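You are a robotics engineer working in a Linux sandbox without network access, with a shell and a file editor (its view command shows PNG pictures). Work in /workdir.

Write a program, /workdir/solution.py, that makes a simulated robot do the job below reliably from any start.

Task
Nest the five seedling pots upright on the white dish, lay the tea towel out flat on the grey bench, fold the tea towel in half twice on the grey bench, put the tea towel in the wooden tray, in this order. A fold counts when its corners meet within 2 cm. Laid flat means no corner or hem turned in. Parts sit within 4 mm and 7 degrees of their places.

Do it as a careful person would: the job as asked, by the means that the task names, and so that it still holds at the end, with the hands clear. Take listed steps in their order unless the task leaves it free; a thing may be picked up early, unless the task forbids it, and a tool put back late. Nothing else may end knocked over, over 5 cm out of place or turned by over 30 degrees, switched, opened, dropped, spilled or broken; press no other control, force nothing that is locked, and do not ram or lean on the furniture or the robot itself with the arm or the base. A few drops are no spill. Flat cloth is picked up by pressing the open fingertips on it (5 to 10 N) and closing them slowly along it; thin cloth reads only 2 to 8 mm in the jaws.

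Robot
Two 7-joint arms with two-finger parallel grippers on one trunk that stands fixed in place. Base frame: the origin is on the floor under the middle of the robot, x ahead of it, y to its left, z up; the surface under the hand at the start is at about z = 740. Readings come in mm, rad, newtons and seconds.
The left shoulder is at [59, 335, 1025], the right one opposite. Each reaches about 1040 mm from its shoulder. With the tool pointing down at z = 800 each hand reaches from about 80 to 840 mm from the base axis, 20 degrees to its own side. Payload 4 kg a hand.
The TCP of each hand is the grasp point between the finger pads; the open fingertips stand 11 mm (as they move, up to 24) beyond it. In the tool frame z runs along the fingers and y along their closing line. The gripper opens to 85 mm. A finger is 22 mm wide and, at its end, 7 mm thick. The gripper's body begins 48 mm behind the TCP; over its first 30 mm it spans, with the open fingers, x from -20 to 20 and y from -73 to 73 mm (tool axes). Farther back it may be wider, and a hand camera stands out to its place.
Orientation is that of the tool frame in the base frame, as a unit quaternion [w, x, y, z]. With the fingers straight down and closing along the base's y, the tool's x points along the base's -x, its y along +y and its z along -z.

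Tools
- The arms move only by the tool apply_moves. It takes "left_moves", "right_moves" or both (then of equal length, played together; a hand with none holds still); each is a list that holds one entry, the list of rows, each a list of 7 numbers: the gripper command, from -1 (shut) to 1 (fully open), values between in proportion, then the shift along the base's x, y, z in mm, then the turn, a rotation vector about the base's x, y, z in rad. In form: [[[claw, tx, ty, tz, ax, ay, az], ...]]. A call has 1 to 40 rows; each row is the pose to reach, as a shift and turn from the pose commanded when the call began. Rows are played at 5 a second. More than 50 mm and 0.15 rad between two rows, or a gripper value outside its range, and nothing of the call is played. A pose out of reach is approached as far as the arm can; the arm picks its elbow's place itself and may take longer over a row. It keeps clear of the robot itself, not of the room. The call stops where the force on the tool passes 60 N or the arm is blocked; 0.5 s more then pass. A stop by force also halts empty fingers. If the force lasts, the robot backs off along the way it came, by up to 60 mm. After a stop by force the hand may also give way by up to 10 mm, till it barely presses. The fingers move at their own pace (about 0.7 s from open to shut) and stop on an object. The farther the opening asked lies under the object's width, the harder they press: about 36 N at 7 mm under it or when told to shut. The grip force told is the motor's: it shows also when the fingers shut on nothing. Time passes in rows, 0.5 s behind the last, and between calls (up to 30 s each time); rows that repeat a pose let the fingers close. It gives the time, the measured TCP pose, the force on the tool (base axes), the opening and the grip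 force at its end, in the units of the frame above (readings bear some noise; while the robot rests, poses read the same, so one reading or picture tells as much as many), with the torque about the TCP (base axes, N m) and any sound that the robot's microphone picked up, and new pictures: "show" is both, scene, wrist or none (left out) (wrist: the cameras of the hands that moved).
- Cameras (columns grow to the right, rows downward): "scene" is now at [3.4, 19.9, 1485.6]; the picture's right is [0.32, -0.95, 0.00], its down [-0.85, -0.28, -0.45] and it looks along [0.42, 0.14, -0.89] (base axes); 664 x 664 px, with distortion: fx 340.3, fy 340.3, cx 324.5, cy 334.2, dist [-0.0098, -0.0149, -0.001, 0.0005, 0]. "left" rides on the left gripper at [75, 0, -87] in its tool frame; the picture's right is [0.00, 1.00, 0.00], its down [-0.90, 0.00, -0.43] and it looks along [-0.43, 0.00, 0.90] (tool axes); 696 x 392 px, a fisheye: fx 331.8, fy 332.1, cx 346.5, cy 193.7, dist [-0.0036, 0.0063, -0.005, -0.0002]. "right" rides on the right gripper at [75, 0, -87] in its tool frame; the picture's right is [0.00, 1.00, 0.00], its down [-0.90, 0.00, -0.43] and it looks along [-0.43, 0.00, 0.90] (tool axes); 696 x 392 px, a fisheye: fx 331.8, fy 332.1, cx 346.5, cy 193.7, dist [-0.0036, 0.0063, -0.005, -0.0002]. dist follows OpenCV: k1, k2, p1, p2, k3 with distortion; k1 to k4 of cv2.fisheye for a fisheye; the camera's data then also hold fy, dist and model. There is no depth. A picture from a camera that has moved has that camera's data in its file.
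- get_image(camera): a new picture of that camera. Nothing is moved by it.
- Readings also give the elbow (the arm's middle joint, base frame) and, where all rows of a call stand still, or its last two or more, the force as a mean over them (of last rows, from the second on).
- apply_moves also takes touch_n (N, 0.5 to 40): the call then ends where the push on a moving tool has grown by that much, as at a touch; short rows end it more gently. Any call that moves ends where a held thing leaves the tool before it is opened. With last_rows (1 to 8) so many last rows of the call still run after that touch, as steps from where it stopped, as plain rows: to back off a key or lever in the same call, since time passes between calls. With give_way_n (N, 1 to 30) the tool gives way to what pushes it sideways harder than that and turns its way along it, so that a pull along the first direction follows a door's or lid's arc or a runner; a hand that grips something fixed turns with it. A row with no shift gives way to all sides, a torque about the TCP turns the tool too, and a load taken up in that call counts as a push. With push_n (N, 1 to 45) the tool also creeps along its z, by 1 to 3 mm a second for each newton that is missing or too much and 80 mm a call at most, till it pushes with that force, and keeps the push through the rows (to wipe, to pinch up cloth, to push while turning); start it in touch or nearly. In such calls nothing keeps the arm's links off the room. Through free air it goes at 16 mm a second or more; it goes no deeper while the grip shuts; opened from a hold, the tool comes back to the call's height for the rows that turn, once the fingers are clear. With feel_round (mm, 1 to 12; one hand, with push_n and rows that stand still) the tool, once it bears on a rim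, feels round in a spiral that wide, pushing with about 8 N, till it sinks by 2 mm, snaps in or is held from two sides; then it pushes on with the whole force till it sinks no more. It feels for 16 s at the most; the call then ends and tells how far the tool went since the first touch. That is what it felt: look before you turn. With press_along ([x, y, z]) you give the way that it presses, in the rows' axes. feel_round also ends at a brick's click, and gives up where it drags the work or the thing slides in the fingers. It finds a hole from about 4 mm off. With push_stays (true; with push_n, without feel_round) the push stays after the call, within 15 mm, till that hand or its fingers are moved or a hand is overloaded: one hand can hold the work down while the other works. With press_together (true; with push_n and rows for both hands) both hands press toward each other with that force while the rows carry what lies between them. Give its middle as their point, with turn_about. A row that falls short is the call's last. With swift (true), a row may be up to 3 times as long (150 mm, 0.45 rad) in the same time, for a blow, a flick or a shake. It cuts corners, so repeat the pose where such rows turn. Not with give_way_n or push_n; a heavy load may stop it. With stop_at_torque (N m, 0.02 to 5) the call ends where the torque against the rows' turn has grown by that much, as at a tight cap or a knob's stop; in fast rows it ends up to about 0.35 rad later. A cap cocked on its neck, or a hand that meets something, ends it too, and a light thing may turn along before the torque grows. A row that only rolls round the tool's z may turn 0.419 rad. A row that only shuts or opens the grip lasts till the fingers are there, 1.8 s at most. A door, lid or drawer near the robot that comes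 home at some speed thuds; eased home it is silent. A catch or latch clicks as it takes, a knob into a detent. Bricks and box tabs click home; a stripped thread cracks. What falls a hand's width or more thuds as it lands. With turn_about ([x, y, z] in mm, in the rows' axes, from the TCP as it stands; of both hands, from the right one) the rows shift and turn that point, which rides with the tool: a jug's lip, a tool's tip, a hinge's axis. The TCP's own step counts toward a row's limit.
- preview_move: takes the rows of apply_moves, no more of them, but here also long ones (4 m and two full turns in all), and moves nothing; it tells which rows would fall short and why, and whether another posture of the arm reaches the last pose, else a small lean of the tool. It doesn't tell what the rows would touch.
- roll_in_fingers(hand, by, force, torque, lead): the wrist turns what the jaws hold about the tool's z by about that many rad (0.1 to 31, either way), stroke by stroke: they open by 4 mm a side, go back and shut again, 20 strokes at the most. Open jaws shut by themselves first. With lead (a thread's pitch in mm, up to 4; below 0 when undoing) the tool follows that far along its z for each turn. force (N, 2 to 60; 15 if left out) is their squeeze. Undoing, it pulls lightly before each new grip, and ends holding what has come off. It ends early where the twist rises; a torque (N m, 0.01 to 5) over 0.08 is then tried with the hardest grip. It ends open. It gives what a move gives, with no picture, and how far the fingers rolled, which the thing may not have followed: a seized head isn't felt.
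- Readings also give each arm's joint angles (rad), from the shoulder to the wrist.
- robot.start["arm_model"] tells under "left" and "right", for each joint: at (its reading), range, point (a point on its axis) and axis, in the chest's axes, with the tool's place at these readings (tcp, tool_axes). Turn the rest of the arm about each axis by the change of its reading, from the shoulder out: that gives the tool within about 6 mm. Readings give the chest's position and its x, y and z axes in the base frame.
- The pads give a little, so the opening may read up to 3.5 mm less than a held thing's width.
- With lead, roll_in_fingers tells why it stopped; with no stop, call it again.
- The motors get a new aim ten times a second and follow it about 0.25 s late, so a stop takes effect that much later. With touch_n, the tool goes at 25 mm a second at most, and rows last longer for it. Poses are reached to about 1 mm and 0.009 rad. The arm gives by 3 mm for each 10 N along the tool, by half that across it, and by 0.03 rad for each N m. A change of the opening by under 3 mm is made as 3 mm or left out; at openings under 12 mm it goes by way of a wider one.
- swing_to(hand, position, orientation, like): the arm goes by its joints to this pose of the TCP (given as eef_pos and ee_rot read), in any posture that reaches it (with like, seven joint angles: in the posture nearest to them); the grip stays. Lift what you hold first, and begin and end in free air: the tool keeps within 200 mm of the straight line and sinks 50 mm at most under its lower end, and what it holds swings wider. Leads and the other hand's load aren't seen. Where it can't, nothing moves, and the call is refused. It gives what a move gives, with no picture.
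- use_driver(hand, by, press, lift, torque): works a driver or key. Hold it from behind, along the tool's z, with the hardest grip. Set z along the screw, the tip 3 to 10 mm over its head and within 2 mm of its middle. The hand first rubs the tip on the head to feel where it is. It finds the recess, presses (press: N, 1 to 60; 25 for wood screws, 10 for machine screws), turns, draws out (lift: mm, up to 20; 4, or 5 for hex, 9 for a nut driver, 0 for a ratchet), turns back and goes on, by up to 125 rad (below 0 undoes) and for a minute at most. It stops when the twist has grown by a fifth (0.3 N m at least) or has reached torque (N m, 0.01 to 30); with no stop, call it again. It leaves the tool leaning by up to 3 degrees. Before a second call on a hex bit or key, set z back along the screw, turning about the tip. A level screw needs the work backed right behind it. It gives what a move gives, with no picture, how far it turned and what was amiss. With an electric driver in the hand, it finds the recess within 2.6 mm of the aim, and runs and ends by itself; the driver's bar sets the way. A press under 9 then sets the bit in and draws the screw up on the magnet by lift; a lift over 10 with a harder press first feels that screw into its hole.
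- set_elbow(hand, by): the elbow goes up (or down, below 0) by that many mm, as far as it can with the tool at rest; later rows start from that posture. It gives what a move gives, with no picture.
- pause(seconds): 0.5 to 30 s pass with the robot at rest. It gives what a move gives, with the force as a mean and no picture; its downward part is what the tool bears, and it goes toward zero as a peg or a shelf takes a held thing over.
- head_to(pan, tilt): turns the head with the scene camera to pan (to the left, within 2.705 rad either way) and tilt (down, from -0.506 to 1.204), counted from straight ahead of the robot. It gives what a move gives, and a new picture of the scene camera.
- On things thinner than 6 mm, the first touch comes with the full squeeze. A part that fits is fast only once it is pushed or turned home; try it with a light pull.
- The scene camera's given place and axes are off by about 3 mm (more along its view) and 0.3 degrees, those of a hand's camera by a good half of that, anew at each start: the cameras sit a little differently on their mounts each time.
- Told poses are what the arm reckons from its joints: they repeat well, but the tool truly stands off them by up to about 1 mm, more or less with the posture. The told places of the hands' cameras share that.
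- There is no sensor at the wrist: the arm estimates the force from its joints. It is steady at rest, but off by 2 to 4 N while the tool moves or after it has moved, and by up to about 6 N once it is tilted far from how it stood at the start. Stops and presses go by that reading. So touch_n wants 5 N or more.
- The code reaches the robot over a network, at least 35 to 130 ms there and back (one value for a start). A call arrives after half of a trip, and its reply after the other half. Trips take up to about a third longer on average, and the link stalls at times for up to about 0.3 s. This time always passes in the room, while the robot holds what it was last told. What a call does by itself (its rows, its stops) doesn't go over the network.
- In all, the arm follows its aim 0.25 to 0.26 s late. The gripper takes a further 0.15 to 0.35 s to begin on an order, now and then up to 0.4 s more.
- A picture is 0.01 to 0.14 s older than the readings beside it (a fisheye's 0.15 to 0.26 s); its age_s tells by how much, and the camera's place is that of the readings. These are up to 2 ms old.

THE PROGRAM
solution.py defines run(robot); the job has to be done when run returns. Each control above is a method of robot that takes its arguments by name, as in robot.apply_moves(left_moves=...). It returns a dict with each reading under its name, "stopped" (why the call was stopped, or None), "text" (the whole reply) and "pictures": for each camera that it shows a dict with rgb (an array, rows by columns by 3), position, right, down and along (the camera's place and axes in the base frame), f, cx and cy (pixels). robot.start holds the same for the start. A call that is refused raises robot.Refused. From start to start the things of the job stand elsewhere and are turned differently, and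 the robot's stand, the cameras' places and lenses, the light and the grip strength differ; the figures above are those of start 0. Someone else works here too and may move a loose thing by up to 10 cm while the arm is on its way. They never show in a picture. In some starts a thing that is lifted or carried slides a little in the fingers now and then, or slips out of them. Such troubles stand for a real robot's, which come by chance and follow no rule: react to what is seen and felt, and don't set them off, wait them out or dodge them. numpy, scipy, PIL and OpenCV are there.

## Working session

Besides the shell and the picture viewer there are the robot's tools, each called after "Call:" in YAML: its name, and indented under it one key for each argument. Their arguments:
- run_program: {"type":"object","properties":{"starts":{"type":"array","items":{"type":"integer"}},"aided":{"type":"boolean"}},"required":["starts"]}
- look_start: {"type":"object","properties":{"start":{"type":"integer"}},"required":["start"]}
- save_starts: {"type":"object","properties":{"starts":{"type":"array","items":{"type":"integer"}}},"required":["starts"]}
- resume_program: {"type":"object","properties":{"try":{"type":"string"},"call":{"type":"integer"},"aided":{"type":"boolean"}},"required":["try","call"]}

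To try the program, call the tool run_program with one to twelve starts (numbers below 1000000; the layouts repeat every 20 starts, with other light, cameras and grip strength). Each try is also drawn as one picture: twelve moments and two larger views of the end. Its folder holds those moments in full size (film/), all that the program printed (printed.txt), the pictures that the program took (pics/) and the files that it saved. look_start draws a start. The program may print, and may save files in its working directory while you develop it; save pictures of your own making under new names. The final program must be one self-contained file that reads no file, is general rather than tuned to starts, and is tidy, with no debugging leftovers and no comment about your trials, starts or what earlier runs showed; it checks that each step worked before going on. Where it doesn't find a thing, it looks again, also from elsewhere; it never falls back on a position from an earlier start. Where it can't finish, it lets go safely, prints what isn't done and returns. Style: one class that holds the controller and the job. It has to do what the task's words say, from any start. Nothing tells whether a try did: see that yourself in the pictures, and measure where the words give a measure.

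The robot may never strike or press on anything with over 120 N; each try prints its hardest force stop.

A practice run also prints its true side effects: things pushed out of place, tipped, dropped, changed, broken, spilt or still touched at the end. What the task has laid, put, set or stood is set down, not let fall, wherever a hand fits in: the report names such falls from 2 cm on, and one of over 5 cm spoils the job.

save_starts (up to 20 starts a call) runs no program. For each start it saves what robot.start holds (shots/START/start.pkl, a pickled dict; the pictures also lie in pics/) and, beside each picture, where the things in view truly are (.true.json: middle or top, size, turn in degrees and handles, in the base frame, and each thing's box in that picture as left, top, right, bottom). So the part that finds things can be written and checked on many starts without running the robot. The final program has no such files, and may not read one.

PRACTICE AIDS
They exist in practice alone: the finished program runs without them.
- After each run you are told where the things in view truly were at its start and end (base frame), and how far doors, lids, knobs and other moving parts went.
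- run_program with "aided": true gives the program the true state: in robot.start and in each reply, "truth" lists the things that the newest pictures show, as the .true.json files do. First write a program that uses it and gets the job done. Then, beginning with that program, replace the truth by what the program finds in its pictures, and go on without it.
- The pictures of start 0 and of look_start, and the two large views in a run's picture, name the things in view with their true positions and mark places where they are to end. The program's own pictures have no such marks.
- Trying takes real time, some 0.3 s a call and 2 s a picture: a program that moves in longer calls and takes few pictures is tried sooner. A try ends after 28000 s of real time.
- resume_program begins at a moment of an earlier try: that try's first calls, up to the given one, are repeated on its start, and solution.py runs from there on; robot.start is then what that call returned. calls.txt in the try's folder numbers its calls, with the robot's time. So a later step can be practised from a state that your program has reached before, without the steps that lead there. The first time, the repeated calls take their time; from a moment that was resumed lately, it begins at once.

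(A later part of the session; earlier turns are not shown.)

```bash
cd /workdir && ls dev runs && wc -l dev/main.py dev/x6.py && cat dev/main.py
```

```text
dev:
base.py
both.py
build.py
col.py
dry.py
e1.py
e2.py
e3.py
e4.py
e5.py
e6.py
e7.py
e8.py
folds.py
geo.py
joints.py
lanes.py
main.py
main_v1.py
main_v2.py
main_v3.py
main_v4.py
meas.py
ortho.py
sheet.py
short.py
space.py
t_diff.py
t_dish.py
t_grad.py
t_held.py
t_hem.py
t_ik.py
t_pots.py
t_self.py
t_tip.py
t_tip2.py
wrap.py
x1.py
x2.py
x3.py
x4.py
x5.py
x6.py

runs:
002_start0
003_start0
004_start0
005_start0
005_start9
006_start9
007_start0
008_start0
009_start0
010_start0
010_start10
010_start18
010_start2
010_start3
010_start4
010_start5
010_start7
011_start0
011_start1
011_start2
011_start3
011_start4
011_start5
012_start11
012_start13
012_start15
012_start16
012_start6
012_start8
013_start11
013_start12
013_start13
013_start14
013_start15
013_start6
014_start0
014_start10
014_start11
014_start12
014_start13
014_start14
014_start15
014_start17
014_start19
014_start4
014_start8
014_start9
015_start14
016_start0
016_start10
016_start11
016_start12
016_start13
016_start14
016_start15
016_start2
016_start3
016_start4
016_start8
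016_start9
  963 dev/main.py
  108 dev/x6.py
 1071 total
"""Nest the seedling pots on the dish, lay the tea towel flat, fold it twice and put it in the tray.

Places and directions in a plane are complex numbers, x + iy in the base frame. A hand's pose is the
place and height of its shut fingertips, the bearing of its camera, its lean and its opening.
"""
from collections import namedtuple
from contextlib import suppress

import cv2
import numpy as np
from scipy import ndimage, optimize
from scipy.spatial.transform import Rotation

HANDS = ("left", "right")
OTHER = {"left": "right", "right": "left"}
SIDE = {"left": 1, "right": -1}
INWARD = {"left": -np.pi / 2, "right": np.pi / 2}
SHOULDER = {"left": 59 + 335j, "right": 59 - 335j}
SHOULDER_Z = 1025.0
TIP = 24.0
WRIST = 334.0
BENCH = 740.0
FOOT = 540 + 0j

POT_RADIUS, POT_HEIGHT, POT_PITCH, POTS = 29.0, 56.0, 18.0, 5
POT_PARTS = (((8.5, 29.0), (-8.5, 29.0)), ((-8.5, 24.5), (-47.5, 17.0)))
LYING_TILT, LYING_COLLAR = 1.26, 30.0
DISH_RADIUS, DISH_HEIGHT, DISH_FLOOR = 37.0, 12.0, 4.0
LENGTH, WIDTH = 492.0, 340.0
STRIPES, PERIOD, BAND = 10, 49.2, 13.0
PEAK = 2.18
TAIL = 20.0
HEM = {False: BAND / 2, True: PERIOD - BAND / 2}

Corner = namedtuple("Corner", "at axis white out")


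class Trouble(Exception):
    """A step did not work."""


def pose(at=np.nan, z=np.nan, yaw=np.nan, lean=np.nan, gap=np.nan):
    """A way point; what is left out stays as it is."""
    return np.array([at, z, yaw, lean, gap], complex)


def heading(angle):
    return np.exp(1j * angle)


def unit(vector):
    return vector / max(abs(vector), 1e-9)


def tilt(lean):
    return Rotation.from_rotvec([lean.imag, -lean.real, 0])


def tool_frame(way):
    """The TCP and the rotation of a pose."""
    turn = tilt(way[3]) * Rotation.from_euler("xz", [np.pi, way[2].real])
    return np.array([way[0].real, way[0].imag, way[1].real]) - turn.apply([0, 0, TIP]), turn


def level(z):
    """The map from places to points of a level plane."""
    return lambda at: np.stack([at.real, at.imag, np.full(np.shape(at), float(z))], -1)


def upright(foot, along):
    """The map from (length + i height) to points of an upright plane."""
    return lambda at: np.stack([foot.real + along.real * at.real, foot.imag + along.imag * at.real, at.imag], -1)


def grid(u0, u1, v0, v1, step):
    return np.arange(u0, u1 + 0.01, step)[:, None] + 1j * np.arange(v0, v1 + 0.01, step)


def project(pic, points):
    rel = points - pic["position"]
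    x, y, z = rel @ pic["right"], rel @ pic["down"], rel @ pic["along"]
    k = pic["dist"]
    if pic["model"] == "fisheye":
        r = np.hypot(x, y) + 1e-9
        t = np.arctan2(r, z)
        scale = t * np.polyval([k[3], k[2], k[1], k[0], 1], t * t) / r
        u, v = x * scale, y * scale
    else:
        a, b = x / np.maximum(z, 1e-3), y / np.maximum(z, 1e-3)
        r2 = np.minimum(a * a + b * b, 2.5)
        scale = np.polyval([k[4], k[1], k[0], 1], r2)
        u = a * scale + 2 * k[2] * a * b + k[3] * (r2 + 2 * a * a)
        v = b * scale + k[2] * (r2 + 2 * b * b) + 2 * k[3] * a * b
    return np.clip(pic["f"] * u + pic["cx"], -9, 9999), np.clip(pic["fy"] * v + pic["cy"], -9, 9999)


def sample(pic, layer, points):
    """A layer of the picture at a 2-D array of points; NaN where they are out of view."""
    u, v = project(pic, points)
    return cv2.remap(pic[layer], u.astype(np.float32), v.astype(np.float32), cv2.INTER_LINEAR, borderValue=np.nan)


def with_layers(pic):
    """Adds colour layers that are measured against the bench, so light and colour cast drop out."""
    pic = dict(pic, colour=cv2.GaussianBlur(np.asarray(pic["rgb"], np.float32), (0, 0), 0.6) + 4)
    seen = sample(pic, "colour", level(BENCH)(grid(220, 900, -400, 750, 12))).reshape(-1, 3)
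    seen = seen[np.all(seen > 0, axis=1)]
    if len(seen) < 50:
        seen = pic["colour"].reshape(-1, 3)
    white = np.median(seen[seen.min(1) >= np.median(seen.min(1))], 0)
    red, green, blue = np.moveaxis(pic["colour"] / white, 2, 0).astype(np.float32)
    dark = np.maximum(red, blue) < 0.22
    pic["light"] = np.log((red + green + blue) / 3)
    pic["red"] = np.log(red / green)
    pic["yellow"] = np.log(green / blue)
    pic["blue"] = np.where(dark, np.nan, np.clip((1 - red / blue) / 0.55, 0, 1)).astype(np.float32)
    return pic


def descend(cost, start, step):
    simplex = start + np.vstack([np.zeros(len(start)), step * np.eye(len(start))])
    return optimize.minimize(cost, start, method="Nelder-Mead", options=dict(initial_simplex=simplex, xatol=0.2))


def camera_place(pic):
    return complex(*pic["position"][:2])


def fit_rim(pic, layer, guess, z, radius, spread):
    """Fits a circle to where a layer falls off, on the side away from the camera.

    Gives its centre, the height at which it has the known radius, and the share of it that fits.
    """
    centre, size = guess, radius
    for reach in (8, 4):
        rays = unit(centre - camera_place(pic)) * heading(np.linspace(-spread, spread, 60))
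        steps = size + np.arange(-reach, reach, 0.25)
        values = sample(pic, layer, level(z)(centre + rays[:, None] * steps))
        if layer == "red":
            values = np.minimum(values, 0.55)
        fall = -ndimage.gaussian_filter1d(np.nan_to_num(values, nan=9), 3, axis=1, order=1)
        edge = centre + rays * steps[fall.argmax(1)]
        fit = optimize.least_squares(lambda p: abs(edge - p[0] - 1j * p[1]) - p[2],
                                     [centre.real, centre.imag, size], loss="cauchy", f_scale=0.5)
        centre, size = complex(*fit.x[:2]), fit.x[2]
    scale = radius / size
    good = (abs(fit.fun) < 1.0) & (fall.max(1) > 0.003)
    return (camera_place(pic) + (centre - camera_place(pic)) * scale,
            pic["position"][2] + (z - pic["position"][2]) * scale, good.mean())


def ring(inner, outer, step):
    half = step * np.ceil(outer / step)
    r = abs(grid(-half, half, -half, half, step))
    mask = ((r >= inner) & (r <= outer)).astype(np.float32)
    return mask / mask.sum()


def find_pots(pic, z):
    """Places of the pot rims that show at a height."""
    cells = grid(170, 900, -450, 900, 2.0)
    clay = (sample(pic, "red", level(z)(cells)) > 0.45).astype(np.float32)
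    inside = cv2.filter2D(clay, -1, ring(0, POT_RADIUS - 2, 2.0))
    score = inside - 0.6 * cv2.filter2D(clay, -1, ring(POT_RADIUS + 1, POT_RADIUS + 7, 2.0))
    pots = []
    while score.max() > 0.55:
        pots.append(cells.flat[score.argmax()])
        score[abs(cells - pots[-1]) < 1.8 * POT_RADIUS] = 0
    return pots


def fit_lying_pot(pic, guess):
    """The middle of a lying pot's collar, the bearing of its mouth, and the share of its outline that fits."""
    clay, circle = pic["red"] > 0.25, heading(np.arange(20) * np.pi / 10)
    parts = [np.vstack([level(z)(radius * circle) for z, radius in part]) for part in POT_PARTS]

    def misfit(p):
        drawn = np.zeros(clay.shape, np.uint8)
        for part in parts:
            points = tilt(-LYING_TILT * heading(p[2] / 30)).apply(part) + [p[0], p[1], BENCH + LYING_COLLAR]
            cv2.fillConvexPoly(drawn, cv2.convexHull(np.c_[project(pic, points)].round().astype(np.int32)), 1)
        return -clay[drawn > 0].sum() / max(drawn.sum(), 1)

    starts = [np.array([at.real, at.imag, 30 * angle]) for angle in np.arange(8) * np.pi / 4
              for at in [guess + 12 * heading(angle)]]
    fit = min((descend(misfit, start, 8) for start in starts), key=lambda fit: fit.fun)
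    return complex(*fit.x[:2]), fit.x[2] / 30, -fit.fun


def find_edge(pic, around):
    """How far ahead the bench begins."""
    cells = around.imag * 1j + grid(130, 260, -150, 150, 1.0)
    light = np.nan_to_num(sample(pic, "light", level(BENCH)(cells)))
    return np.median(cells.real[ndimage.gaussian_filter1d(light, 2, axis=0, order=1).argmax(0), 0])


def find_tray(pic):
    """The tray's middle, its long axis, its length and its width, or None."""
    cells = grid(190, 900, -550, 750, 2.0)
    red, yellow = (sample(pic, layer, level(BENCH + 28)(cells)) for layer in ("red", "yellow"))
    wood = ndimage.binary_opening((red > 0.17) & (red < 0.5) & (yellow > 0.3) & (yellow < 1.0), np.ones((4, 4)))
    labels, _ = ndimage.label(wood)
    for k in np.argsort(-np.bincount(labels.ravel())[1:])[:3]:
        spots = cells[labels == k + 1]
        centre, size, angle = cv2.minAreaRect(np.c_[spots.real, spots.imag].astype(np.float32))
        if 200 < min(size) < 275 and 280 < max(size) < 350:
            axis = heading(np.radians(angle)) * (1 if size[0] > size[1] else 1j)
            return complex(*centre), axis * np.sign(axis.real), max(size), min(size)
    return None


def find_dish(pic, around, reach):
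    """The best match for a colourless disc that is lighter than its surround all the way round."""
    cells = around + grid(-reach - 45, reach + 45, -reach - 45, reach + 45, 1.5)
    points = level(BENCH + DISH_HEIGHT)(cells)
    light = sample(pic, "light", points)
    plain = (abs(sample(pic, "red", points)) < 0.15) & (light > -0.8)
    light = cv2.GaussianBlur(np.where(plain, light, np.nan), (0, 0), 0.8)
    steps = []
    for ray in heading(np.arange(24) * np.pi / 12):
        inner, outer = (ray * r / 1.5 for r in (DISH_RADIUS - 3, DISH_RADIUS + 3))
        steps.append(np.roll(light, (-round(inner.real), -round(inner.imag)), (0, 1))
                     - np.roll(light, (-round(outer.real), -round(outer.imag)), (0, 1)))
    score = np.clip(np.nan_to_num(steps), -0.1, 0.06).mean(0) / 0.06
    score[cv2.filter2D(plain.astype(np.float32), -1, ring(0, DISH_RADIUS - 4, 1.5)) < 0.9] = 0
    score[abs(cells - around) > reach] = 0
    return cells.flat[score.argmax()], score.max()


def stripe_depth(at, count, width):
    """How far inside the stripes a place is; the first stripe runs from 0 to i * width."""
    nearest = np.clip(np.round(at.real / PERIOD), 0, count - 1) * PERIOD
    return np.minimum(BAND / 2 - abs(at.real - nearest), abs(width) / 2 - abs(at.imag - width / 2))


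def find_stripes(pic, plane, count, width, window, guess, reach, angles):
    """Fits the part of the stripe pattern inside a window.

    Gives the end of the first stripe, the direction across the stripes, and how well they fit (0 to 1).
    """
    step = 3.0
    cells = grid(*window, step)
    middle = cells.mean()
    pattern = np.clip(stripe_depth(cells, count, width) / 2, -1, 1).astype(np.float32)
    reach = step * round(reach / step)
    wide = grid(window[0] - reach, window[1] + reach, window[2] - reach, window[3] + reach, step)
    best = (-np.inf,)
    for angle in angles:
        blue = np.nan_to_num(sample(pic, "blue", plane(guess + heading(angle) * (wide - middle))))
        _, score, _, (j, i) = cv2.minMaxLoc(cv2.matchTemplate(blue, pattern, cv2.TM_CCORR))
        if score > best[0]:
            best = score, guess + heading(angle) * (wide[i, j] - cells[0, 0]), angle
    cells = grid(*window, 1.5)
    depth = stripe_depth(cells, count, width)
    pattern = np.clip(depth / 2, -1, 1)
    arm = abs(cells[0, 0] - middle)

    def seen(p):
        return np.nan_to_num(sample(pic, "blue", plane(complex(p[0], p[1]) + heading(p[2] / arm) * (cells - middle))))

    fit = descend(lambda p: -(seen(p) * pattern).mean(), np.array([best[1].real, best[1].imag, best[2] * arm]), 3)
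    blue = seen(fit.x) > 0.5
    quality = blue[depth > 2.5].mean() - blue[depth < -3].sum() / (depth > 0).sum()
    axis = heading(fit.x[2] / arm)
    return complex(*fit.x[:2]) - axis * middle, axis, quality


def hem_step(pic, end, axis, span):
    """How clearly a white hem's edge shows beyond the last stripe, over a span along that stripe."""
    points = level(BENCH + 2)(end + axis * grid(-58, -26, *sorted(span), 1.0))
    light = sample(pic, "light", points)
    cloth = light + 2 * sample(pic, "red", points) + 2 * sample(pic, "yellow", points)
    off_bench = ndimage.binary_dilation(~(light.mean(1) > light.mean(1)[-1] - 0.45), iterations=4)
    profile = np.where(off_bench, np.nan, ndimage.uniform_filter1d(np.nan_to_num(cloth.mean(1)), 4))
    steps = np.nan_to_num(profile[7:] - profile[:-7])
    return steps[7:18].max() - max(np.median(steps), 0)


def find_corner(pic, guess, side, bearings, reach):
    """A corner of the towel: its place, its long edge's direction, whether its hem is white and its tip lies out."""
    window = (-51, 60, *sorted((-30 * side, 70 * side)))
    end, axis, quality = find_stripes(pic, level(BENCH + 2), 2, side * WIDTH, window, guess, reach, bearings)
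    if quality < 0.6:
        raise Trouble("a corner of the towel does not show")
    white = bool(hem_step(pic, end, axis, (8 * side, 66 * side)) > 0.025)
    tip = level(BENCH + 2)(end + axis * grid(-3, 3, *sorted((4 * side, 14 * side)), 1.0))
    out = hem_step(pic, end, axis, (4 * side, 18 * side)) > 0.015 if white else sample(pic, "blue", tip).mean() > 0.5
    return Corner(end - axis * HEM[white], axis, white, bool(out))


def lies_flat(hems):
    """Whether all four tips lie out, a full length and width apart, with one white hem and one blue."""
    if len(hems) < 2:
        return False
    far, near = hems[1], hems[-1]
    return (all(corner.out for hem in hems.values() for corner in hem.values())
            and all(abs(abs(far[hand].at - near[hand].at) - LENGTH) < 12 and far[hand].white != near[hand].white for hand in HANDS)
            and all(abs(abs(hem["left"].at - hem["right"].at) - WIDTH) < 14 for hem in hems.values())
            and far["left"].white == far["right"].white)


def hanging_outline(before, after, plane, cells):
    """For each column of an upright plane, how far down the cloth has come between two pictures."""
    points = plane(cells)
    old, new = (np.sqrt(np.exp(sample(pic, "light", points))) * 2 for pic in (before, after))
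    plain = [(sample(pic, "red", points) < 0.2) & (sample(pic, "yellow", points) < 0.35) for pic in (before, after)]
    blue = sample(after, "blue", points) > 0.5
< truncated lines 419-797 >
...k(taker)
        plane, cells = upright(FOOT, 1j * facing), grid(-180, 180, 850, 1050, 1.5)
        outlines, heights = [], []
        for z in range(1570, 1000, -40):
            self.carry({holder: [pose(FOOT, z)]}, step=20, hold=2)
            before, pic = pic, self.look(taker)
            outlines.append(hanging_outline(before, pic, plane, cells))
            heights.append(self.height(holder))
            tip = lowest_tip(outlines[-3:], heights[-3:], pic["position"], plane, cells) if len(heights) > 2 else None
            if tip is not None and 890 < tip[2] < 1030:
                return complex(*tip[:2]), tip[2]
            if outlines[-1].min() < 865:
                break
        return None

    def take_lowest(self, holder):
        """Hangs the towel from one hand and takes its lowest corner with the other; gives the length between."""
        taker = OTHER[holder]
        for bearing in (1.3, 1.5, 1.2, 1.4):
            facing = heading(-bearing * SIDE[taker])
            tip = self.find_tip(holder, facing)
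            if tip is None:
                continue
            at, z = tip[0], tip[1] + 21
            self.travel({taker: [pose(at - 90 * facing, z), pose(at + 22 * facing, z)]}, step=30)
            self.go(taker, pose(gap=0))
            if self.opening(taker) > 1:
                self.go(holder, pose(z=min(self.height(holder) + 110, 1615)), step=5, touch_n=5)
                length = np.hypot(abs(self.place(holder) - self.place(taker)), self.height(holder) - self.height(taker))
                self.carry({holder: [pose(z=self.height(holder) - 15)], taker: [pose()]})
                return length
            self.go(taker, pose(gap=85))
            self.travel({taker: [pose(at - 120 * facing)]})
        raise Trouble("the towel's lowest corner could not be taken")

    def hand_over(self, holder, length):
        """Brings the lower hand over the upper one, which lets go where the towel falls clear of the bench."""
        taker, side = OTHER[holder], 1j * SIDE[holder]
        low, high = self.height(taker), 1420
        self.carry({holder: [pose(FOOT + 100 * side, low + 0.8 * length), pose(z=high - 0.45 * length)],
                    taker: [pose(FOOT - 60 * side, low + 0.1 * length), pose(z=high)]}, step=35)
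        self.go(holder, pose(gap=85))
        self.travel({holder: [pose(FOOT + 200 * side)]})
        if self.twisted(holder):
            self.park(holder)

    def lay_diagonal(self, length):
        """Lays the towel down from two opposite corners, so that the other two stick out; the left hand lets go."""
        half = length / 2 - 12
        y = 1j * (self.dish.imag + 5 - half)

        def both(x, z, left, right):
            return [self.reaching("left", x + y + 1j * half, z, -1.1, -1j * left),
                    self.reaching("right", x + y - 1j * half, z, np.pi / 2, 1j * right)]

        self.carry_pairs([both(540, 1130, 0.2, 0.4)], step=35, hold=2)
        self.carry_pairs([both(590, 1090, 0.2, 0.4), both(460, 1000, 0.2, 0.3), both(350, 900, 0.3, 0.2),
                          both(260, 800, 0.35, 0)], step=28)
        self.go("left", pose(z=780))
        self.go("left", pose(gap=60))
        self.travel({"left": [pose(self.place("left") + 50j, 850), pose(z=930)]})

    def view_peaks(self):
        """A picture of the two corners that stick out, and where the right one is expected."""
        guess = self.place("right") - 250j * heading(PEAK)
        self.travel({"left": [self.rise("left", 930), self.over("left", guess + 10, 950, PEAK - 1.5 * np.pi, 85)]}, hold=1)
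        return self.look("left"), guess

    def uncover(self, pic, guess):
        """Turns the left corner's flap back from where it covers the right one."""
        corner, axis, *_ = find_corner(pic, guess + 240j, -1, -PEAK + np.arange(-8, 9) * 0.1, 130)
        self.pinch({"left": (corner + axis * (40 - 22j), np.angle(1j * axis), 0)}, 54)
        at = self.place("left")
        way = [(at - 40, 830), (at - 120, 825), (280 + 1j * at.imag, 780)]
        self.carry({"left": [self.reaching("left", spot, z, np.angle(1j * axis), 0) for spot, z in way]}, step=25)
        self.go("left", pose(gap=60))

    def pinch_peak(self):
        """The left hand pinches the corner that shares a hem with the right hand's."""
        for look in range(2):
            pic, guess = self.view_peaks()
            with suppress(Trouble):
                corner, axis, *_ = find_corner(pic, guess, 1, PEAK + np.arange(-8, 9) * 0.1, 130)
                break
            if not look:
                self.uncover(pic, guess)
        else:
            raise Trouble("the towel's second corner does not show")
        self.pinch({"left": (corner + axis * (TAIL + 26j), np.angle(-axis) - np.pi / 2, 0)}, 2 * TAIL + 5)

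    def lane(self, clear=np.inf):
        """The middle of the room between tray and dish, or of a towel that is so far clear of the tray."""
        centre, axis, length, width = self.tray
        tray = centre.imag + abs(axis.imag) * length / 2 + abs(axis.real) * width / 2
        dish = self.dish.imag - DISH_RADIUS
        return 1j * (min(tray + clear + WIDTH / 2, dish - 18 - WIDTH / 2) if clear < np.inf else (tray + dish) / 2 - 5)

    def hang(self):
        """Lifts the towel by two corners of a hem and draws that hem straight; gives half the hands' distance."""
        y = self.lane()
        self.carry({hand: [pose(z=self.height(hand) + 90)] for hand in HANDS}, step=30)
        self.carry_pairs([self.pair(450 + y - 20j, 125, 1030, 0.1), self.pair(540 + y, 125, 1290, 1.0)], step=35)
        wide = self.pair(540 + y, 175, 1290, 1.0)
        self.move({hand: [end] for hand, end in zip(HANDS, wide)}, step=5, touch_n=5)
        return abs(self.place("left") - self.place("right")) / 2 - 5

    def spread(self):
        """Lays the hanging towel down toward the robot, its free hem trailing."""
        half, y = self.hang(), self.lane()
        self.carry_pairs([self.pair(730 + y, half, 1290, 1.25)], step=22, hold=3)
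        way = [(720, 1225, 1.2), (615, 1168, 0.9), (450, 1030, 0.4), (310, 870, 0), (self.edge + 25, 765, 0)]
        self.carry_pairs([self.pair(x + y, half, z, lean) for x, z, lean in way], step=22)
        self.move({hand: [pose(gap=60)] for hand in HANDS})
        self.travel({hand: [pose(self.place(hand) - 10, 790), pose(z=850)] for hand in HANDS}, step=20)
        if any(map(self.twisted, HANDS)):
            self.park(*HANDS)

    def slide(self, starts, middle):
        """Slides the towel under the shut fingertips, till they are side by side about a middle."""
        self.press({hand: (starts[hand], 0, 0) for hand in HANDS}, 0, push=6)
        half = abs(starts["left"] - starts["right"]) / 2 + 1
        goals = {hand: middle + 1j * SIDE[hand] * half for hand in HANDS}
        self.move({hand: [pose(at, lean=self.lean_for(hand, at, BENCH, 1))] for hand, at in goals.items()}, step=10, push_n=6)
        self.travel({hand: [pose(z=800)] for hand in HANDS}, step=20)

    def view_sides(self, x, z):
        """Pictures of the towel's two long edges, each with the place where that edge is expected."""
        places = {hand: x + self.lane() + 135j * SIDE[hand] for hand in HANDS}
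        self.travel({hand: [self.rise(hand, 890), self.over(hand, at, z, INWARD[hand], 85)] for hand, at in places.items()}, hold=1)
        return {hand: (self.look(hand), at) for hand, at in places.items()}

    def smooth(self):
        """Lets the near hem fall open over the bench's edge, then draws the towel back by its far hem."""
        y = self.lane()
        self.slide({hand: self.edge + 145 + y + 105j * SIDE[hand] for hand in HANDS}, self.edge + 25 + y)
        starts = {}
        for hand, (pic, guess) in self.view_sides(self.edge + 310, 900).items():
            corner, axis, *_ = find_corner(pic, guess, SIDE[hand], np.pi + np.arange(-6, 7) * 0.07, 120)
            starts[hand] = corner + axis * (18 + 62j * SIDE[hand])
        self.slide(starts, self.edge + 30 + LENGTH - 18 + y)

    def find_hems(self):
        """The corners of the far hem (1) and of the near one (-1), where both of them show about a width apart."""
        views, hems = self.view_sides(self.edge + 22 + LENGTH / 2, 960), {}
        for way in (1, -1):
            with suppress(Trouble):
                hem = {hand: find_corner(pic, middle + way * 220, way * SIDE[hand], np.angle(-way) + np.arange(-5, 6) * 0.05, 75)
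                       for hand, (pic, middle) in views.items()}
                if abs(hem["left"].at - hem["right"].at - 1j * WIDTH) < 80:
                    hems[way] = hem
        return hems

    def pinch_hem(self, hems):
        """Pinches a hem at both corners; the far one if it can, so that the hems take turns at hanging free."""
        if not hems:
            raise Trouble("both hems of the towel are out of shape")
        way = max(hems)
        self.pinch({hand: (corner.at + corner.axis * (TAIL + 28j * way * SIDE[hand]), INWARD[hand] + np.angle(-way * corner.axis), 0)
                    for hand, corner in hems[way].items()}, 2 * TAIL + 5)

    def flatten(self):
        holder = "left"
        self.grab_heap(holder)
        for turn in range(5):
            length = self.take_lowest(holder)
            if turn and length > 558 - 12 * turn or turn == 4:
                break
            self.hand_over(holder, length)
            holder = OTHER[holder]
        self.lay_diagonal(length)
        self.pinch_peak()
        for turn in range(4):
            self.spread()
            self.smooth()
            hems = self.find_hems()
            if lies_flat(hems):
                return hems
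            if turn < 3:
                self.pinch_hem(hems)
        raise Trouble("the towel does not lie flat")

    # Folding

    def fold_once(self, hems):
        """Lifts the towel by the middles of its long edges and lays it down doubled, the crease toward the robot."""
        far, near = ({hand: corner.at for hand, corner in hems[way].items()} for way in (1, -1))
        axis = unit(sum(far.values()) - sum(near.values()))
        middle = np.mean([*far.values(), *near.values()])
        half = abs(far["left"] + near["left"] - far["right"] - near["right"]) / 4 - 22
        self.pinch({hand: (middle + 1j * SIDE[hand] * half * axis, INWARD[hand] + np.angle(axis), 0.28j * axis * (hand == "left"))
                    for hand in HANDS}, 50)
        y = self.lane(50)
        self.carry({hand: [pose(z=BENCH + 100)] for hand in HANDS}, step=20)
        self.carry_pairs([self.pair(middle.real + 1j * middle.imag, half, 1010), self.pair(540 + y, half, 1050)], step=25, hold=2)
        self.settle(540 + y, half)
        self.carry_pairs([self.pair(690 + y, half, 1005, 0.3)], step=25, hold=3)
        self.carry_pairs([self.pair(x + y, half, z, lean) for x, z, lean in
                          [(665, 985, 0.25), (570, 930, 0.1), (415, 770, 0), (390, 750, 0)]], step=20)
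        self.move({hand: [pose(gap=40)] for hand in HANDS})
        self.travel({hand: [pose(self.place(hand) - 10, 790), pose(z=850)] for hand in HANDS}, step=25)
        return 500 + y, hems[1]["left"].white

    def settle(self, middle, half):
        """Tilts the hanging towel from side to side, less each time, so that its two halves hang alike."""
        self.carry({hand: [pose(middle + 1j * SIDE[hand] * np.sqrt(half ** 2 - rise ** 2), 1050 + SIDE[hand] * rise)
                           for rise in (25, 50, 25, 0, -35, 0, 18, 0, -8, 0)] for hand in HANDS}, step=25, hold=2)

    def in_line(self, places, z, axis):
        """Poses of both hands on a line that points away from the robot, the left hand farther off."""
        return [self.reaching(hand, places[hand], z, np.angle(axis), -0.1 * axis * SIDE[hand]) for hand in HANDS]

    def scoop(self, inner, axis, gap, push, layers):
        """Takes up the towel's right edge: one finger of each hand holds the cloth down, the other sweeps the edge to it."""
        places = {hand: at - 0.5j * axis * gap for hand, at in inner.items()}
        self.travel({"right": [self.rise("right", 900), pose(places["right"] - 220j - 20, 900, np.angle(axis), 0.1 * axis, gap)],
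                     "left": [self.rise("left", 900), pose(places["left"] + 20 * axis, 900, np.angle(axis), -0.1 * axis, gap)]})
        self.press({hand: (at, np.angle(axis), axis * (1.1j * layers / gap - 0.1 * SIDE[hand])) for hand, at in places.items()},
                   gap, push, layers=layers / 2)
        self.shut(HANDS, push, gap // 4, 0.5j * axis * gap)

    def release(self, outward, gap):
        """Opens the hands to one side, so that the edge they hold falls that way, and lifts them off."""
        ways = {}
        for hand in HANDS:
            at, z, _, lean, _ = self.state(hand)
            slope = outward + 0j, abs((lean / outward).real)
            ways[hand] = [pose(at + outward * g / 2, z + slope[1] * g / 2, gap=g) for g in np.linspace(14, gap, 5)]
        self.move(ways, hold=3)
        self.travel({hand: [pose(z=800), pose(z=890)] for hand in HANDS}, step=25)
        self.travel({"right": [pose(self.place("right") - 160j - 20, 900)]})

    # The whole job

    def let_go(self):
        """Sets down whatever cloth is held and takes the hands clear."""
        self.now = self.robot.pause(seconds=0.5)
        holding = [hand for hand in HANDS if self.gap[hand] < 1 and self.holds(hand) and self.height(hand) > BENCH + 60]
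        holder = max(holding, key=self.height, default=None)
        others = sorted(set(HANDS) - {holder}, key=lambda hand: -SIDE[hand] * self.place(hand).imag)
        with suppress(Trouble):
            self.move({hand: [pose(gap=70)] for hand in others})
        for hand in others:
            self.withdraw(hand)
        if holder:
            with suppress(Trouble):
                y, yaw = self.lane(), INWARD[holder] / 2
                self.hoist(holder, FOOT, max(self.height(holder), 1400))
                self.travel({holder: [pose(FOOT + y), self.reaching(holder, 520 + y, 1150, yaw, 0.6 * heading(yaw)),
                                      self.over(holder, 480 + y, 950, yaw), self.over(holder, 400 + y, 785, yaw)]}, step=30)
            self.withdraw(holder)

    def withdraw(self, hand):
        for _ in range(3):
            with suppress(Trouble):
                self.go(hand, pose(gap=85))
                return self.park(hand)

    def handle_towel(self):
        self.locate_tray()
        for _ in range(8):
            try:
                self.stow(*self.fold_again(*self.fold_once(self.flatten())))
                return
            except Trouble as trouble:
                print("Starting the towel again:", trouble)
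                self.let_go()
        raise Trouble("the towel could not be folded")

    def work(self):
        self.park(*HANDS)
        self.nest_pots()
        self.park("left")
        self.handle_towel()
        self.park(*HANDS)


def run(robot):
    Job(robot).work()
```

```bash
cd /workdir && cat dev/x6.py && cat dev/build.py && cat dev/harness.py
```

```text
    ORDER = [0, 2, 3, 4, 8, 9, 10, 11, 12, 13, 15, 19, 14, 17, 1, 5, 6, 7, 16, 18]
    index = property(lambda s: s.ORDER.index(s.layout))
    restarts = 0

    def corners(self, camera):
        self.look(camera)
        return self.own[:, 0] + 1j * self.own[:, 1]

    def outline(self):
        quad = np.array([t for t in self.truth if t["name"] == "tea towel"][0]["corners"])
        return quad[:, 0] + 1j * quad[:, 1]

    def nest_pots(self):
        self.locate_dish()

    def spread(self):
        log("== spread")
        Job.spread(self)
        log("== spread_done")
        self.view_sides(self.edge + LENGTH / 2, 960)

    def settle(self, middle, half):
        self.look("scene")
        if self.index % 3:
            Job.settle(self, middle, half)
            self.look("scene")

    def let_go(self):
        log("== let_go", traceback.format_exc().splitlines()[-1])
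        self.restarts += 1
        Job.let_go(self)
        if self.restarts >= 2 or self.now["time_s"] > 260:
            raise RuntimeError("enough")

    def view_edges(self, middle):
        self.travel({hand: [self.rise(hand, 900), self.over(hand, middle + 40 + 200j * SIDE[hand], 915, INWARD[hand], 85)] for hand in HANDS}, hold=1)
        return {hand: self.look(hand) for hand in HANDS}

    def view_top(self, hand, middle, axis):
        side = 1j * axis * SIDE[hand]
        self.travel({hand: [self.rise(hand, 900), self.over(hand, middle + 30 * axis - 5 * side, 950, np.angle(-side), 85, 0.25 * -side)]}, hold=1)
        return self.look(hand)

    def fold_again(self, middle, white):
        log("== fold_again")
        self.view_edges(middle)
        c = self.own[:, 0] + 1j * self.own[:, 1]
        top, bottom = (sorted(c[k], key=lambda p: p.imag) for k in (([1, 2], [0, 3]) if white else ([0, 3], [1, 2])))
        crease = sorted(sorted(self.outline(), key=lambda p: p.real)[:2], key=lambda p: p.imag)
        log("RES1", self.index % 3 > 0, rnd(np.array(top) - bottom), "top", rnd(top), "crease", rnd(crease))
        axis = unit(sum(top) - sum(crease))
        g = (39, 45)[self.index % 2]
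        d = ((top[0] - bottom[0]) / axis).imag
        inner, goal = {}, {}
        for hand, s in (("left", 30), ("right", 218)):
            p, q = (top[k] + (crease[k] - top[k]) * s / 243 for k in (0, 1))
            dh = d * (1 - s / 243)
            inner[hand] = p + 1j * axis * (g + max(-dh, 0) - 0.3 * abs(dh))
            goal[hand] = q - 1j * axis * (((inner[hand] - p) / axis).imag + dh - 1) + 1j * axis * dh * 0.7
        gap = int(g + 8 + 0.7 * abs(d))
        self.scoop(inner, axis, gap, 9, 2)
        c1 = self.corners("left")
        log("EXP2", g, gap, "d", rnd(d), "gaps", self.opening("left"), self.opening("right"), "moved", rnd((c1 - c).imag))
        start = {hand: self.place(hand) for hand in HANDS}
        def arc(way):
            self.carry_pairs([self.in_line({h: start[h] + (goal[h] - start[h]) * t for h in HANDS}, BENCH + z, axis) for t, z in way], step=16, hold=2)
        arc([(0.04, 25), (0.25, 75), (0.5, 100)])
        self.look("left"); self.look("scene")
        arc([(0.75, 78), (0.95, 30), (1, 11)])
        self.look("left")
        self.release(1j * axis, 56)
        self.look("left")
        middle = (sum(top) + sum(crease)) / 4 + 88j * axis
        self.view_top("left", middle, axis)
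        c2 = self.own[:, 0] + 1j * self.own[:, 1]
        log("RES2", rnd(abs(c2[:, None] - c2).max()), rnd(c2 - top[1]), "static moved", rnd((c2 - c)[c.imag > c.imag.mean()]))
        return middle, axis, white

    def stow(self, middle, axis, white):
        log("== stow")
        c0 = self.own[:, 0] + 1j * self.own[:, 1]
        a, b = sorted(sorted(self.outline(), key=lambda p: p.imag)[:2], key=lambda p: p.real)
        axis = unit(b - a)
        gap, half, mode = 64, 96, (0, 1, 2, 0)[self.index // 3 % 4]
        at = (a + b) / 2 + 1j * axis * (gap - 9)
        self.scoop({h: at + axis * half * SIDE[h] for h in HANDS}, axis, gap, 8, 4)
        c1 = self.corners("left")
        log("EXP3", mode, "gaps", self.opening("left"), self.opening("right"), "moved", rnd((c1 - c0).imag))
        centre, along, *_ = self.tray
        def line(at, z, axis):
            return self.in_line({h: at + axis * half * SIDE[h] for h in HANDS}, z, axis)
        side = 1j * along
        if mode < 2:
            z = (792, 825)[mode]
            self.carry_pairs([line(at - 25j * axis, 770, axis), line(at - 60j * axis, z, axis), line(centre + 150 * side, z, along), line(centre + 60 * side, z, along)], step=16)
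            self.look("left")
            self.carry_pairs([line(centre + 10 * side, 785, along), line(centre - 30 * side, 757, along)], step=12, hold=2)
        else:
            self.carry_pairs([line(at + 10j * axis, 780, axis), line(at + 50j * axis, 860, axis), line(at, 905, axis), line(centre + 100 * side, 905, along)], step=20, hold=3)
            self.look("left")
            self.carry_pairs([line(centre + k * side, z, along) for k, z in ((95, 872), (65, 845), (-10, 775), (-30, 757))], step=12, hold=2)
        self.look("left")
        self.release(-side, 54)
        self.travel({"left": [pose(self.place("left") + 250j + 30, 930)]})
        self.park("left")
        self.view_top("right", centre, along)
        c2 = self.own[:, 0] + 1j * self.own[:, 1]
        log("RES3", mode, rnd(abs(c2[:, None] - c2).max()), rnd((c0 - c0.mean()) / axis), "->", rnd((c2 - c2.mean()) / along), "in tray", rnd((c2.mean() - centre) / along))
import sys,pickle
# build.py extra.py [stage files...]
L={tuple(pickle.load(open(f'/workdir/shots/{s}/start.pkl','rb'))['left_eef_pos'][:2]):s for s in range(20)}
extra=open('/workdir/dev/'+sys.argv[1]).read() if len(sys.argv)>1 else ''
R={}
for f in sys.argv[2:]:
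    b=open(f,'rb').read(); R[pickle.loads(b)[2]['key']]=b
w=open('/workdir/dev/wrap.py').read().replace('@LAYOUTS@',repr(L)).replace('@EXTRA@',extra).replace('@RESUME@',repr(R))
w=w.replace('@TRACED@',repr(['fit_lying_pot','find_stripes','find_corner','lowest_tip','hem_step','find_edge','find_tray']))
w=w.replace('@STAGES@',repr(['nest_pots','grab_heap','take_lowest','lay_diagonal','pinch_peak','spread','smooth','find_hems','pinch_hem','fold_once','fold_again','stow','let_go']))
src=open('/workdir/dev/main.py').read()+w
compile(src,'s','exec'); open('/workdir/solution.py','w').write(src)cat: dev/harness.py: No such file or directory
```

```bash
cd /workdir && sed -n 300,560p dev/main.py
```

```text
def hanging_outline(before, after, plane, cells):
    """For each column of an upright plane, how far down the cloth has come between two pictures."""
    points = plane(cells)
    old, new = (np.sqrt(np.exp(sample(pic, "light", points))) * 2 for pic in (before, after))
    plain = [(sample(pic, "red", points) < 0.2) & (sample(pic, "yellow", points) < 0.35) for pic in (before, after)]
    blue = sample(after, "blue", points) > 0.5
    change = new - old * np.nanmedian(new / old)
    sharp, busy = (np.nan_to_num(ndimage.gaussian_gradient_magnitude(layer, 1.2)) for layer in (change, old))
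    sharp = (sharp > max(0.008, 3.5 * np.median(sharp)) + 0.2 * busy) & ndimage.binary_erosion(plain[1], iterations=4)
    cloth = ndimage.binary_opening(sharp | plain[1] & (abs(change) > 0.2) | blue, np.ones((2, 2)))
    labels, _ = ndimage.label(ndimage.binary_dilation(cloth, iterations=2))
    joined = np.bincount(labels.ravel(), (blue | cloth & (cells.imag > cells.imag.max() - 45)).ravel()) > 30
    return np.where(joined[labels] & cloth, cells.imag + 3, np.inf).min(1)


def lowest_tip(outlines, heights, eye, plane, cells):
    """The lowest tip of a cloth that was seen at three heights, or None; a nearer tip seems to sink faster."""
    across, last = cells.real[:, 0], outlines[-1]
    tips = []
    for k in np.flatnonzero((last == ndimage.minimum_filter1d(last, 31)) & (last < last.min() + 40)):
        column = across[(abs(across - across[k]) < 15) & (last < last[k] + 3)].mean()
        seen = np.array([outline[abs(across - column) < 9].min() for outline in outlines])
        if np.isfinite(seen).all() and abs(seen[0] + seen[2] - 2 * seen[1]) < 7:
            depth = (heights[0] - heights[2]) / max(seen[0] - seen[2], 1)
            if 0.45 < depth < 1.6:
                tips.append(eye + depth * (plane(np.array(column + 1j * seen[2])) - eye))
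    return min(tips, key=lambda tip: tip[2], default=None)


class Job:
    def __init__(self, robot):
        self.robot = robot
        self.now = robot.start
        self.yaw = {hand: np.pi for hand in HANDS}
        self.gap = {hand: 85.0 for hand in HANDS}
        self.nested = 0
        self.skew = 0

    # Moving and looking

    def state(self, hand):
        w, x, y, z = self.now[hand + "_ee_rot"]
        turn = Rotation.from_quat([x, y, z, w])
        axis = turn.apply([0, 0, 1])
        tip = np.array(self.now[hand + "_eef_pos"]) + TIP * axis
        lean = unit(complex(*axis[:2])) * np.arccos(np.clip(-axis[2], -1, 1))
        side = complex(*(tilt(lean).inv() * turn).apply([1, 0, 0])[:2])
        self.yaw[hand] += np.angle(side / heading(self.yaw[hand]))
        return pose(complex(*tip[:2]), tip[2], self.yaw[hand], lean, self.gap[hand])

    def place(self, hand):
        return self.state(hand)[0]

    def height(self, hand):
        return self.state(hand)[1].real

    def opening(self, hand):
        return self.now[hand + "_finger_gap"]

    def move(self, ways, step=44.0, hold=0, **options):
        """Takes the hands together through their way points; False where the robot stopped early."""
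        goals, legs = {hand: self.state(hand) for hand in ways}, []
        for k in range(max(map(len, ways.values()))):
            points = {hand: way[min(k, len(way) - 1)] for hand, way in ways.items()}
            goals = {hand: np.where(np.isnan(points[hand]), goals[hand], points[hand]) for hand in ways}
            legs.append(goals)
        while legs:
            rows = [{hand: self.state(hand) for hand in ways}]
            while legs and len(rows) <= 34:
                here, there = rows[-1], legs[0]
                change = [abs(there[hand] - here[hand]) for hand in ways]
                count = int(np.ceil(max(max(np.hypot(c[0], c[1]) / step, (c[2] + c[3]) / 0.14, 1) for c in change)))
                fits = min(count, 35 - len(rows))
                rows += [{hand: here[hand] + (there[hand] - here[hand]) * (k + 1) / count for hand in ways}
                         for k in range(fits)]
                if fits == count:
                    legs.pop(0)
            if not self.play(rows + ([] if legs else rows[-1:] * hold), options):
                return False
            if legs and self.miss(rows[-1]) > 40:
                raise Trouble("a pose is out of reach")
        if not options and self.miss(goals) > 25:
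            raise Trouble("a pose is out of reach")
        return True

    def play(self, rows, options):
        moves = {}
        for hand in rows[0]:
            start, facing = tool_frame(rows[0][hand])
            lines = []
            for row in rows[1:]:
                tcp, turn = tool_frame(row[hand])
                claw = np.clip(row[hand][4].real / 42.5 - 1, -1, 1)
                lines.append([float(x) for x in (claw, *(tcp - start), *(turn * facing.inv()).as_rotvec())])
            moves[hand + "_moves"] = [lines]
        try:
            self.now = self.robot.apply_moves(**moves, **options)
        except self.robot.Refused as refusal:
            raise Trouble(f"a move was refused: {refusal}") from refusal
        for hand, last in rows[-1].items():
            self.gap[hand] = last[4].real
            self.yaw[hand] = (self.yaw[hand] + last[2].real) / 2
        return not self.now["stopped"]

    def miss(self, goals):
        return max(np.hypot(*abs(self.state(hand) - goal)[:2]) for hand, goal in goals.items())

    def go(self, hand, *way, **options):
        return self.move({hand: way}, **options)

    def travel(self, ways, **options):
        """A move that nothing should stop."""
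        if not self.move(ways, **options):
            raise Trouble(self.now["stopped"])

    def look(self, camera):
        return with_layers(self.robot.get_image(camera=camera)["pictures"][camera])

    def lean_for(self, hand, at, z, toward, lean=0):
        """Adds to a lean the least in one direction with which a hand reaches a place."""
        for angle in sorted(np.arange(-10, 20) * 0.05, key=abs):
            total = lean + angle * toward
            wrist = at - WRIST * np.sin(abs(total)) * unit(total) - SHOULDER[hand]
            if 262 < np.hypot(abs(wrist), z + WRIST * np.cos(abs(total)) - SHOULDER_Z) < 700:
                return total
        raise Trouble("a place is out of reach")

    def over(self, hand, at, z, yaw, gap=np.nan, lean=0):
        """A pose whose closing line stays level, leaning as far as the reach needs."""
        return pose(at, z, yaw, self.lean_for(hand, at, z, heading(yaw), lean), gap)

    def reaching(self, hand, at, z, yaw, lean):
        """A pose that leans further, in line with the arm, where the reach needs it."""
        return pose(at, z, yaw, self.lean_for(hand, at, z, unit(at - SHOULDER[hand]), lean))

    def rise(self, hand, z):
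        return pose(z=max(z, self.height(hand)))

    def twisted(self, hand):
        joints = self.now[hand + "_joint angles"]
        return joints[1] < -0.15 or abs(joints[2]) > 1.1

    def unwind(self, hand):
        """Turns a nearly upright upper arm back about its own axis; the hand stays where it is."""
        joints = self.now[hand + "_joint angles"]
        if abs(joints[2]) > 0.4:
            like = [float(np.angle(heading(joints[0] - joints[2]))), abs(joints[1]), 0.0, *joints[3:]]
            with suppress(self.robot.Refused):
                self.now = self.robot.swing_to(hand=hand, position=self.now[hand + "_eef_pos"],
                                               orientation=self.now[hand + "_ee_rot"], like=like)

    def park(self, *hands):
        for hand in filter(self.twisted, hands):
            self.go(hand, self.rise(hand, 930), pose(370 + 440j * SIDE[hand], 1040, -1.2 * SIDE[hand], 0, 85))
            self.unwind(hand)
        self.travel({hand: [self.rise(hand, 930), pose(450 + 560j * SIDE[hand], 1000, -1.2 * SIDE[hand], 0, 85)]
                     for hand in hands})

    def locate_tray(self):
        for pan, nod in ((0.1, 1.0), (-0.25, 1.1), (0.4, 0.9)):
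            self.now = self.robot.head_to(pan=pan, tilt=nod)
            self.tray = find_tray(self.look("scene"))
            if self.tray:
                return
        for at in (450 - 250j, 450 + 0j):
            self.travel({"right": [self.over("right", at, 1080, INWARD["right"], 85)]}, hold=1)
            self.tray = find_tray(self.look("right"))
            self.park("right")
            if self.tray:
                return
        raise Trouble("the tray does not show")

    # The pots

    def stack_top(self, count):
        return BENCH + DISH_FLOOR + POT_HEIGHT + POT_PITCH * (count - 1)

    def rim(self, pic, layer, guess, z, radius, spread):
        """Fits a rim in a picture of the left hand, allowing for how its camera sits."""
        centre, z, share = fit_rim(pic, layer, guess, z, radius, spread)
        return centre - self.skew * heading(self.yaw["left"]), z, share

    def overview(self, around):
        self.travel({"left": [self.rise("left", 900), self.over("left", around - 20j, 1050, -np.pi / 2, 85)]}, hold=1)
        return self.look("left")

    def locate_dish(self):
        """Finds the dish from two opposite sides, which also shows how far off the camera sits."""
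        self.now = self.robot.head_to(pan=0.25, tilt=1.0)
        pots = find_pots(self.look("scene"), BENCH + POT_HEIGHT)
        around = np.mean(pots) if pots else 450 + 450j
        for shift in (80, 100 - 120j, 100 + 120j, -60):
            pic = self.overview(around + shift)
            self.dish, score = find_dish(pic, around, 300)
            if score > 0.7:
                break
        else:
            raise Trouble("the dish does not show")
        self.edge = find_edge(pic, camera_place(pic))
        self.skew, seen = 0, []
        for yaw in (-np.pi / 2, np.pi / 2):
            self.travel({"left": [pose(self.dish - 50 * heading(yaw), 850, yaw, 0)]}, hold=2)
            pic = self.look("left")
            self.dish, _ = find_dish(pic, self.dish, 110)
            seen.append(self.rim(pic, "light", self.dish, BENCH + DISH_HEIGHT, DISH_RADIUS, 2.6)[0])
        if abs(seen[1] - seen[0]) < 12:
            self.dish, self.skew = np.mean(seen), (seen[1] - seen[0]) / 2j

    def locate_stack(self, pic):
        """Follows the dish if it has been moved, and counts the pots on it by the height of the top rim."""
        if self.nested:
            top = self.stack_top(self.nested)
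            fits = [self.rim(pic, "red", pot, top, POT_RADIUS, 2.2) for pot in find_pots(pic, top) if abs(pot - self.dish) < 110]
            fits = [fit for fit in fits if fit[2] > 0.6 and fit[1] < self.height("left") - 10]
            if not fits:
                raise Trouble("the stack does not show")
            centre, z, _ = min(fits, key=lambda fit: abs(fit[0] - self.dish) + 3 * abs(fit[1] - top))
            self.nested = int(np.clip(round((z - self.stack_top(0)) / POT_PITCH), 1, POTS))
        else:
            centre, score = find_dish(pic, self.dish, 110)
            if score < 0.6:
                raise Trouble("the dish does not show")
            centre = self.rim(pic, "light", centre, BENCH + DISH_HEIGHT, DISH_RADIUS, 2.6)[0]
        if abs(centre - self.dish) > 6:
            self.dish = centre

    def loose_pots(self, pic):
        pots = [pot for pot in find_pots(pic, BENCH + POT_HEIGHT) if abs(pot - self.dish) > 55]
        return sorted(pots, key=lambda pot: abs(pot - self.dish))

    def nest_pots(self):
        self.locate_dish()
        pots = []
        for attempt in range(4 * POTS):
            try:
                if self.nested == POTS:
                    self.travel({"left": [pose(self.dish - 55 * heading(self.yaw["left"]), self.stack_top(POTS) + 50)]}, hold=1)
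                    self.locate_stack(self.look("left"))
                    if self.nested == POTS:
                        return
                if not pots:
                    pots = self.loose_pots(self.overview(self.dish - 70 + 50j + (attempt > 0) * 110 * heading(attempt)))
                if pots:
                    self.set_pot(self.take_pot(pots.pop(0), pots))
            except Trouble as trouble:
                print("Trying a pot again:", trouble)
                pots = []
        raise Trouble("not all pots could be nested")

    def take_pot(self, pot, others):
        others = np.array([*others, self.dish])

        def room(yaw):
            fingers = pot + heading(yaw) * np.array([11 + 48j, -11 + 48j, 11 - 48j, -11 - 48j])
            return min(abs(fingers[:, None] - others).min(), POT_RADIUS + 22) - abs(yaw)

        yaw = max(np.linspace(-np.pi / 2, np.pi / 2, 13), key=room)
        rim = BENCH + POT_HEIGHT
        clear = max(rim, self.stack_top(self.nested)) + 25
```

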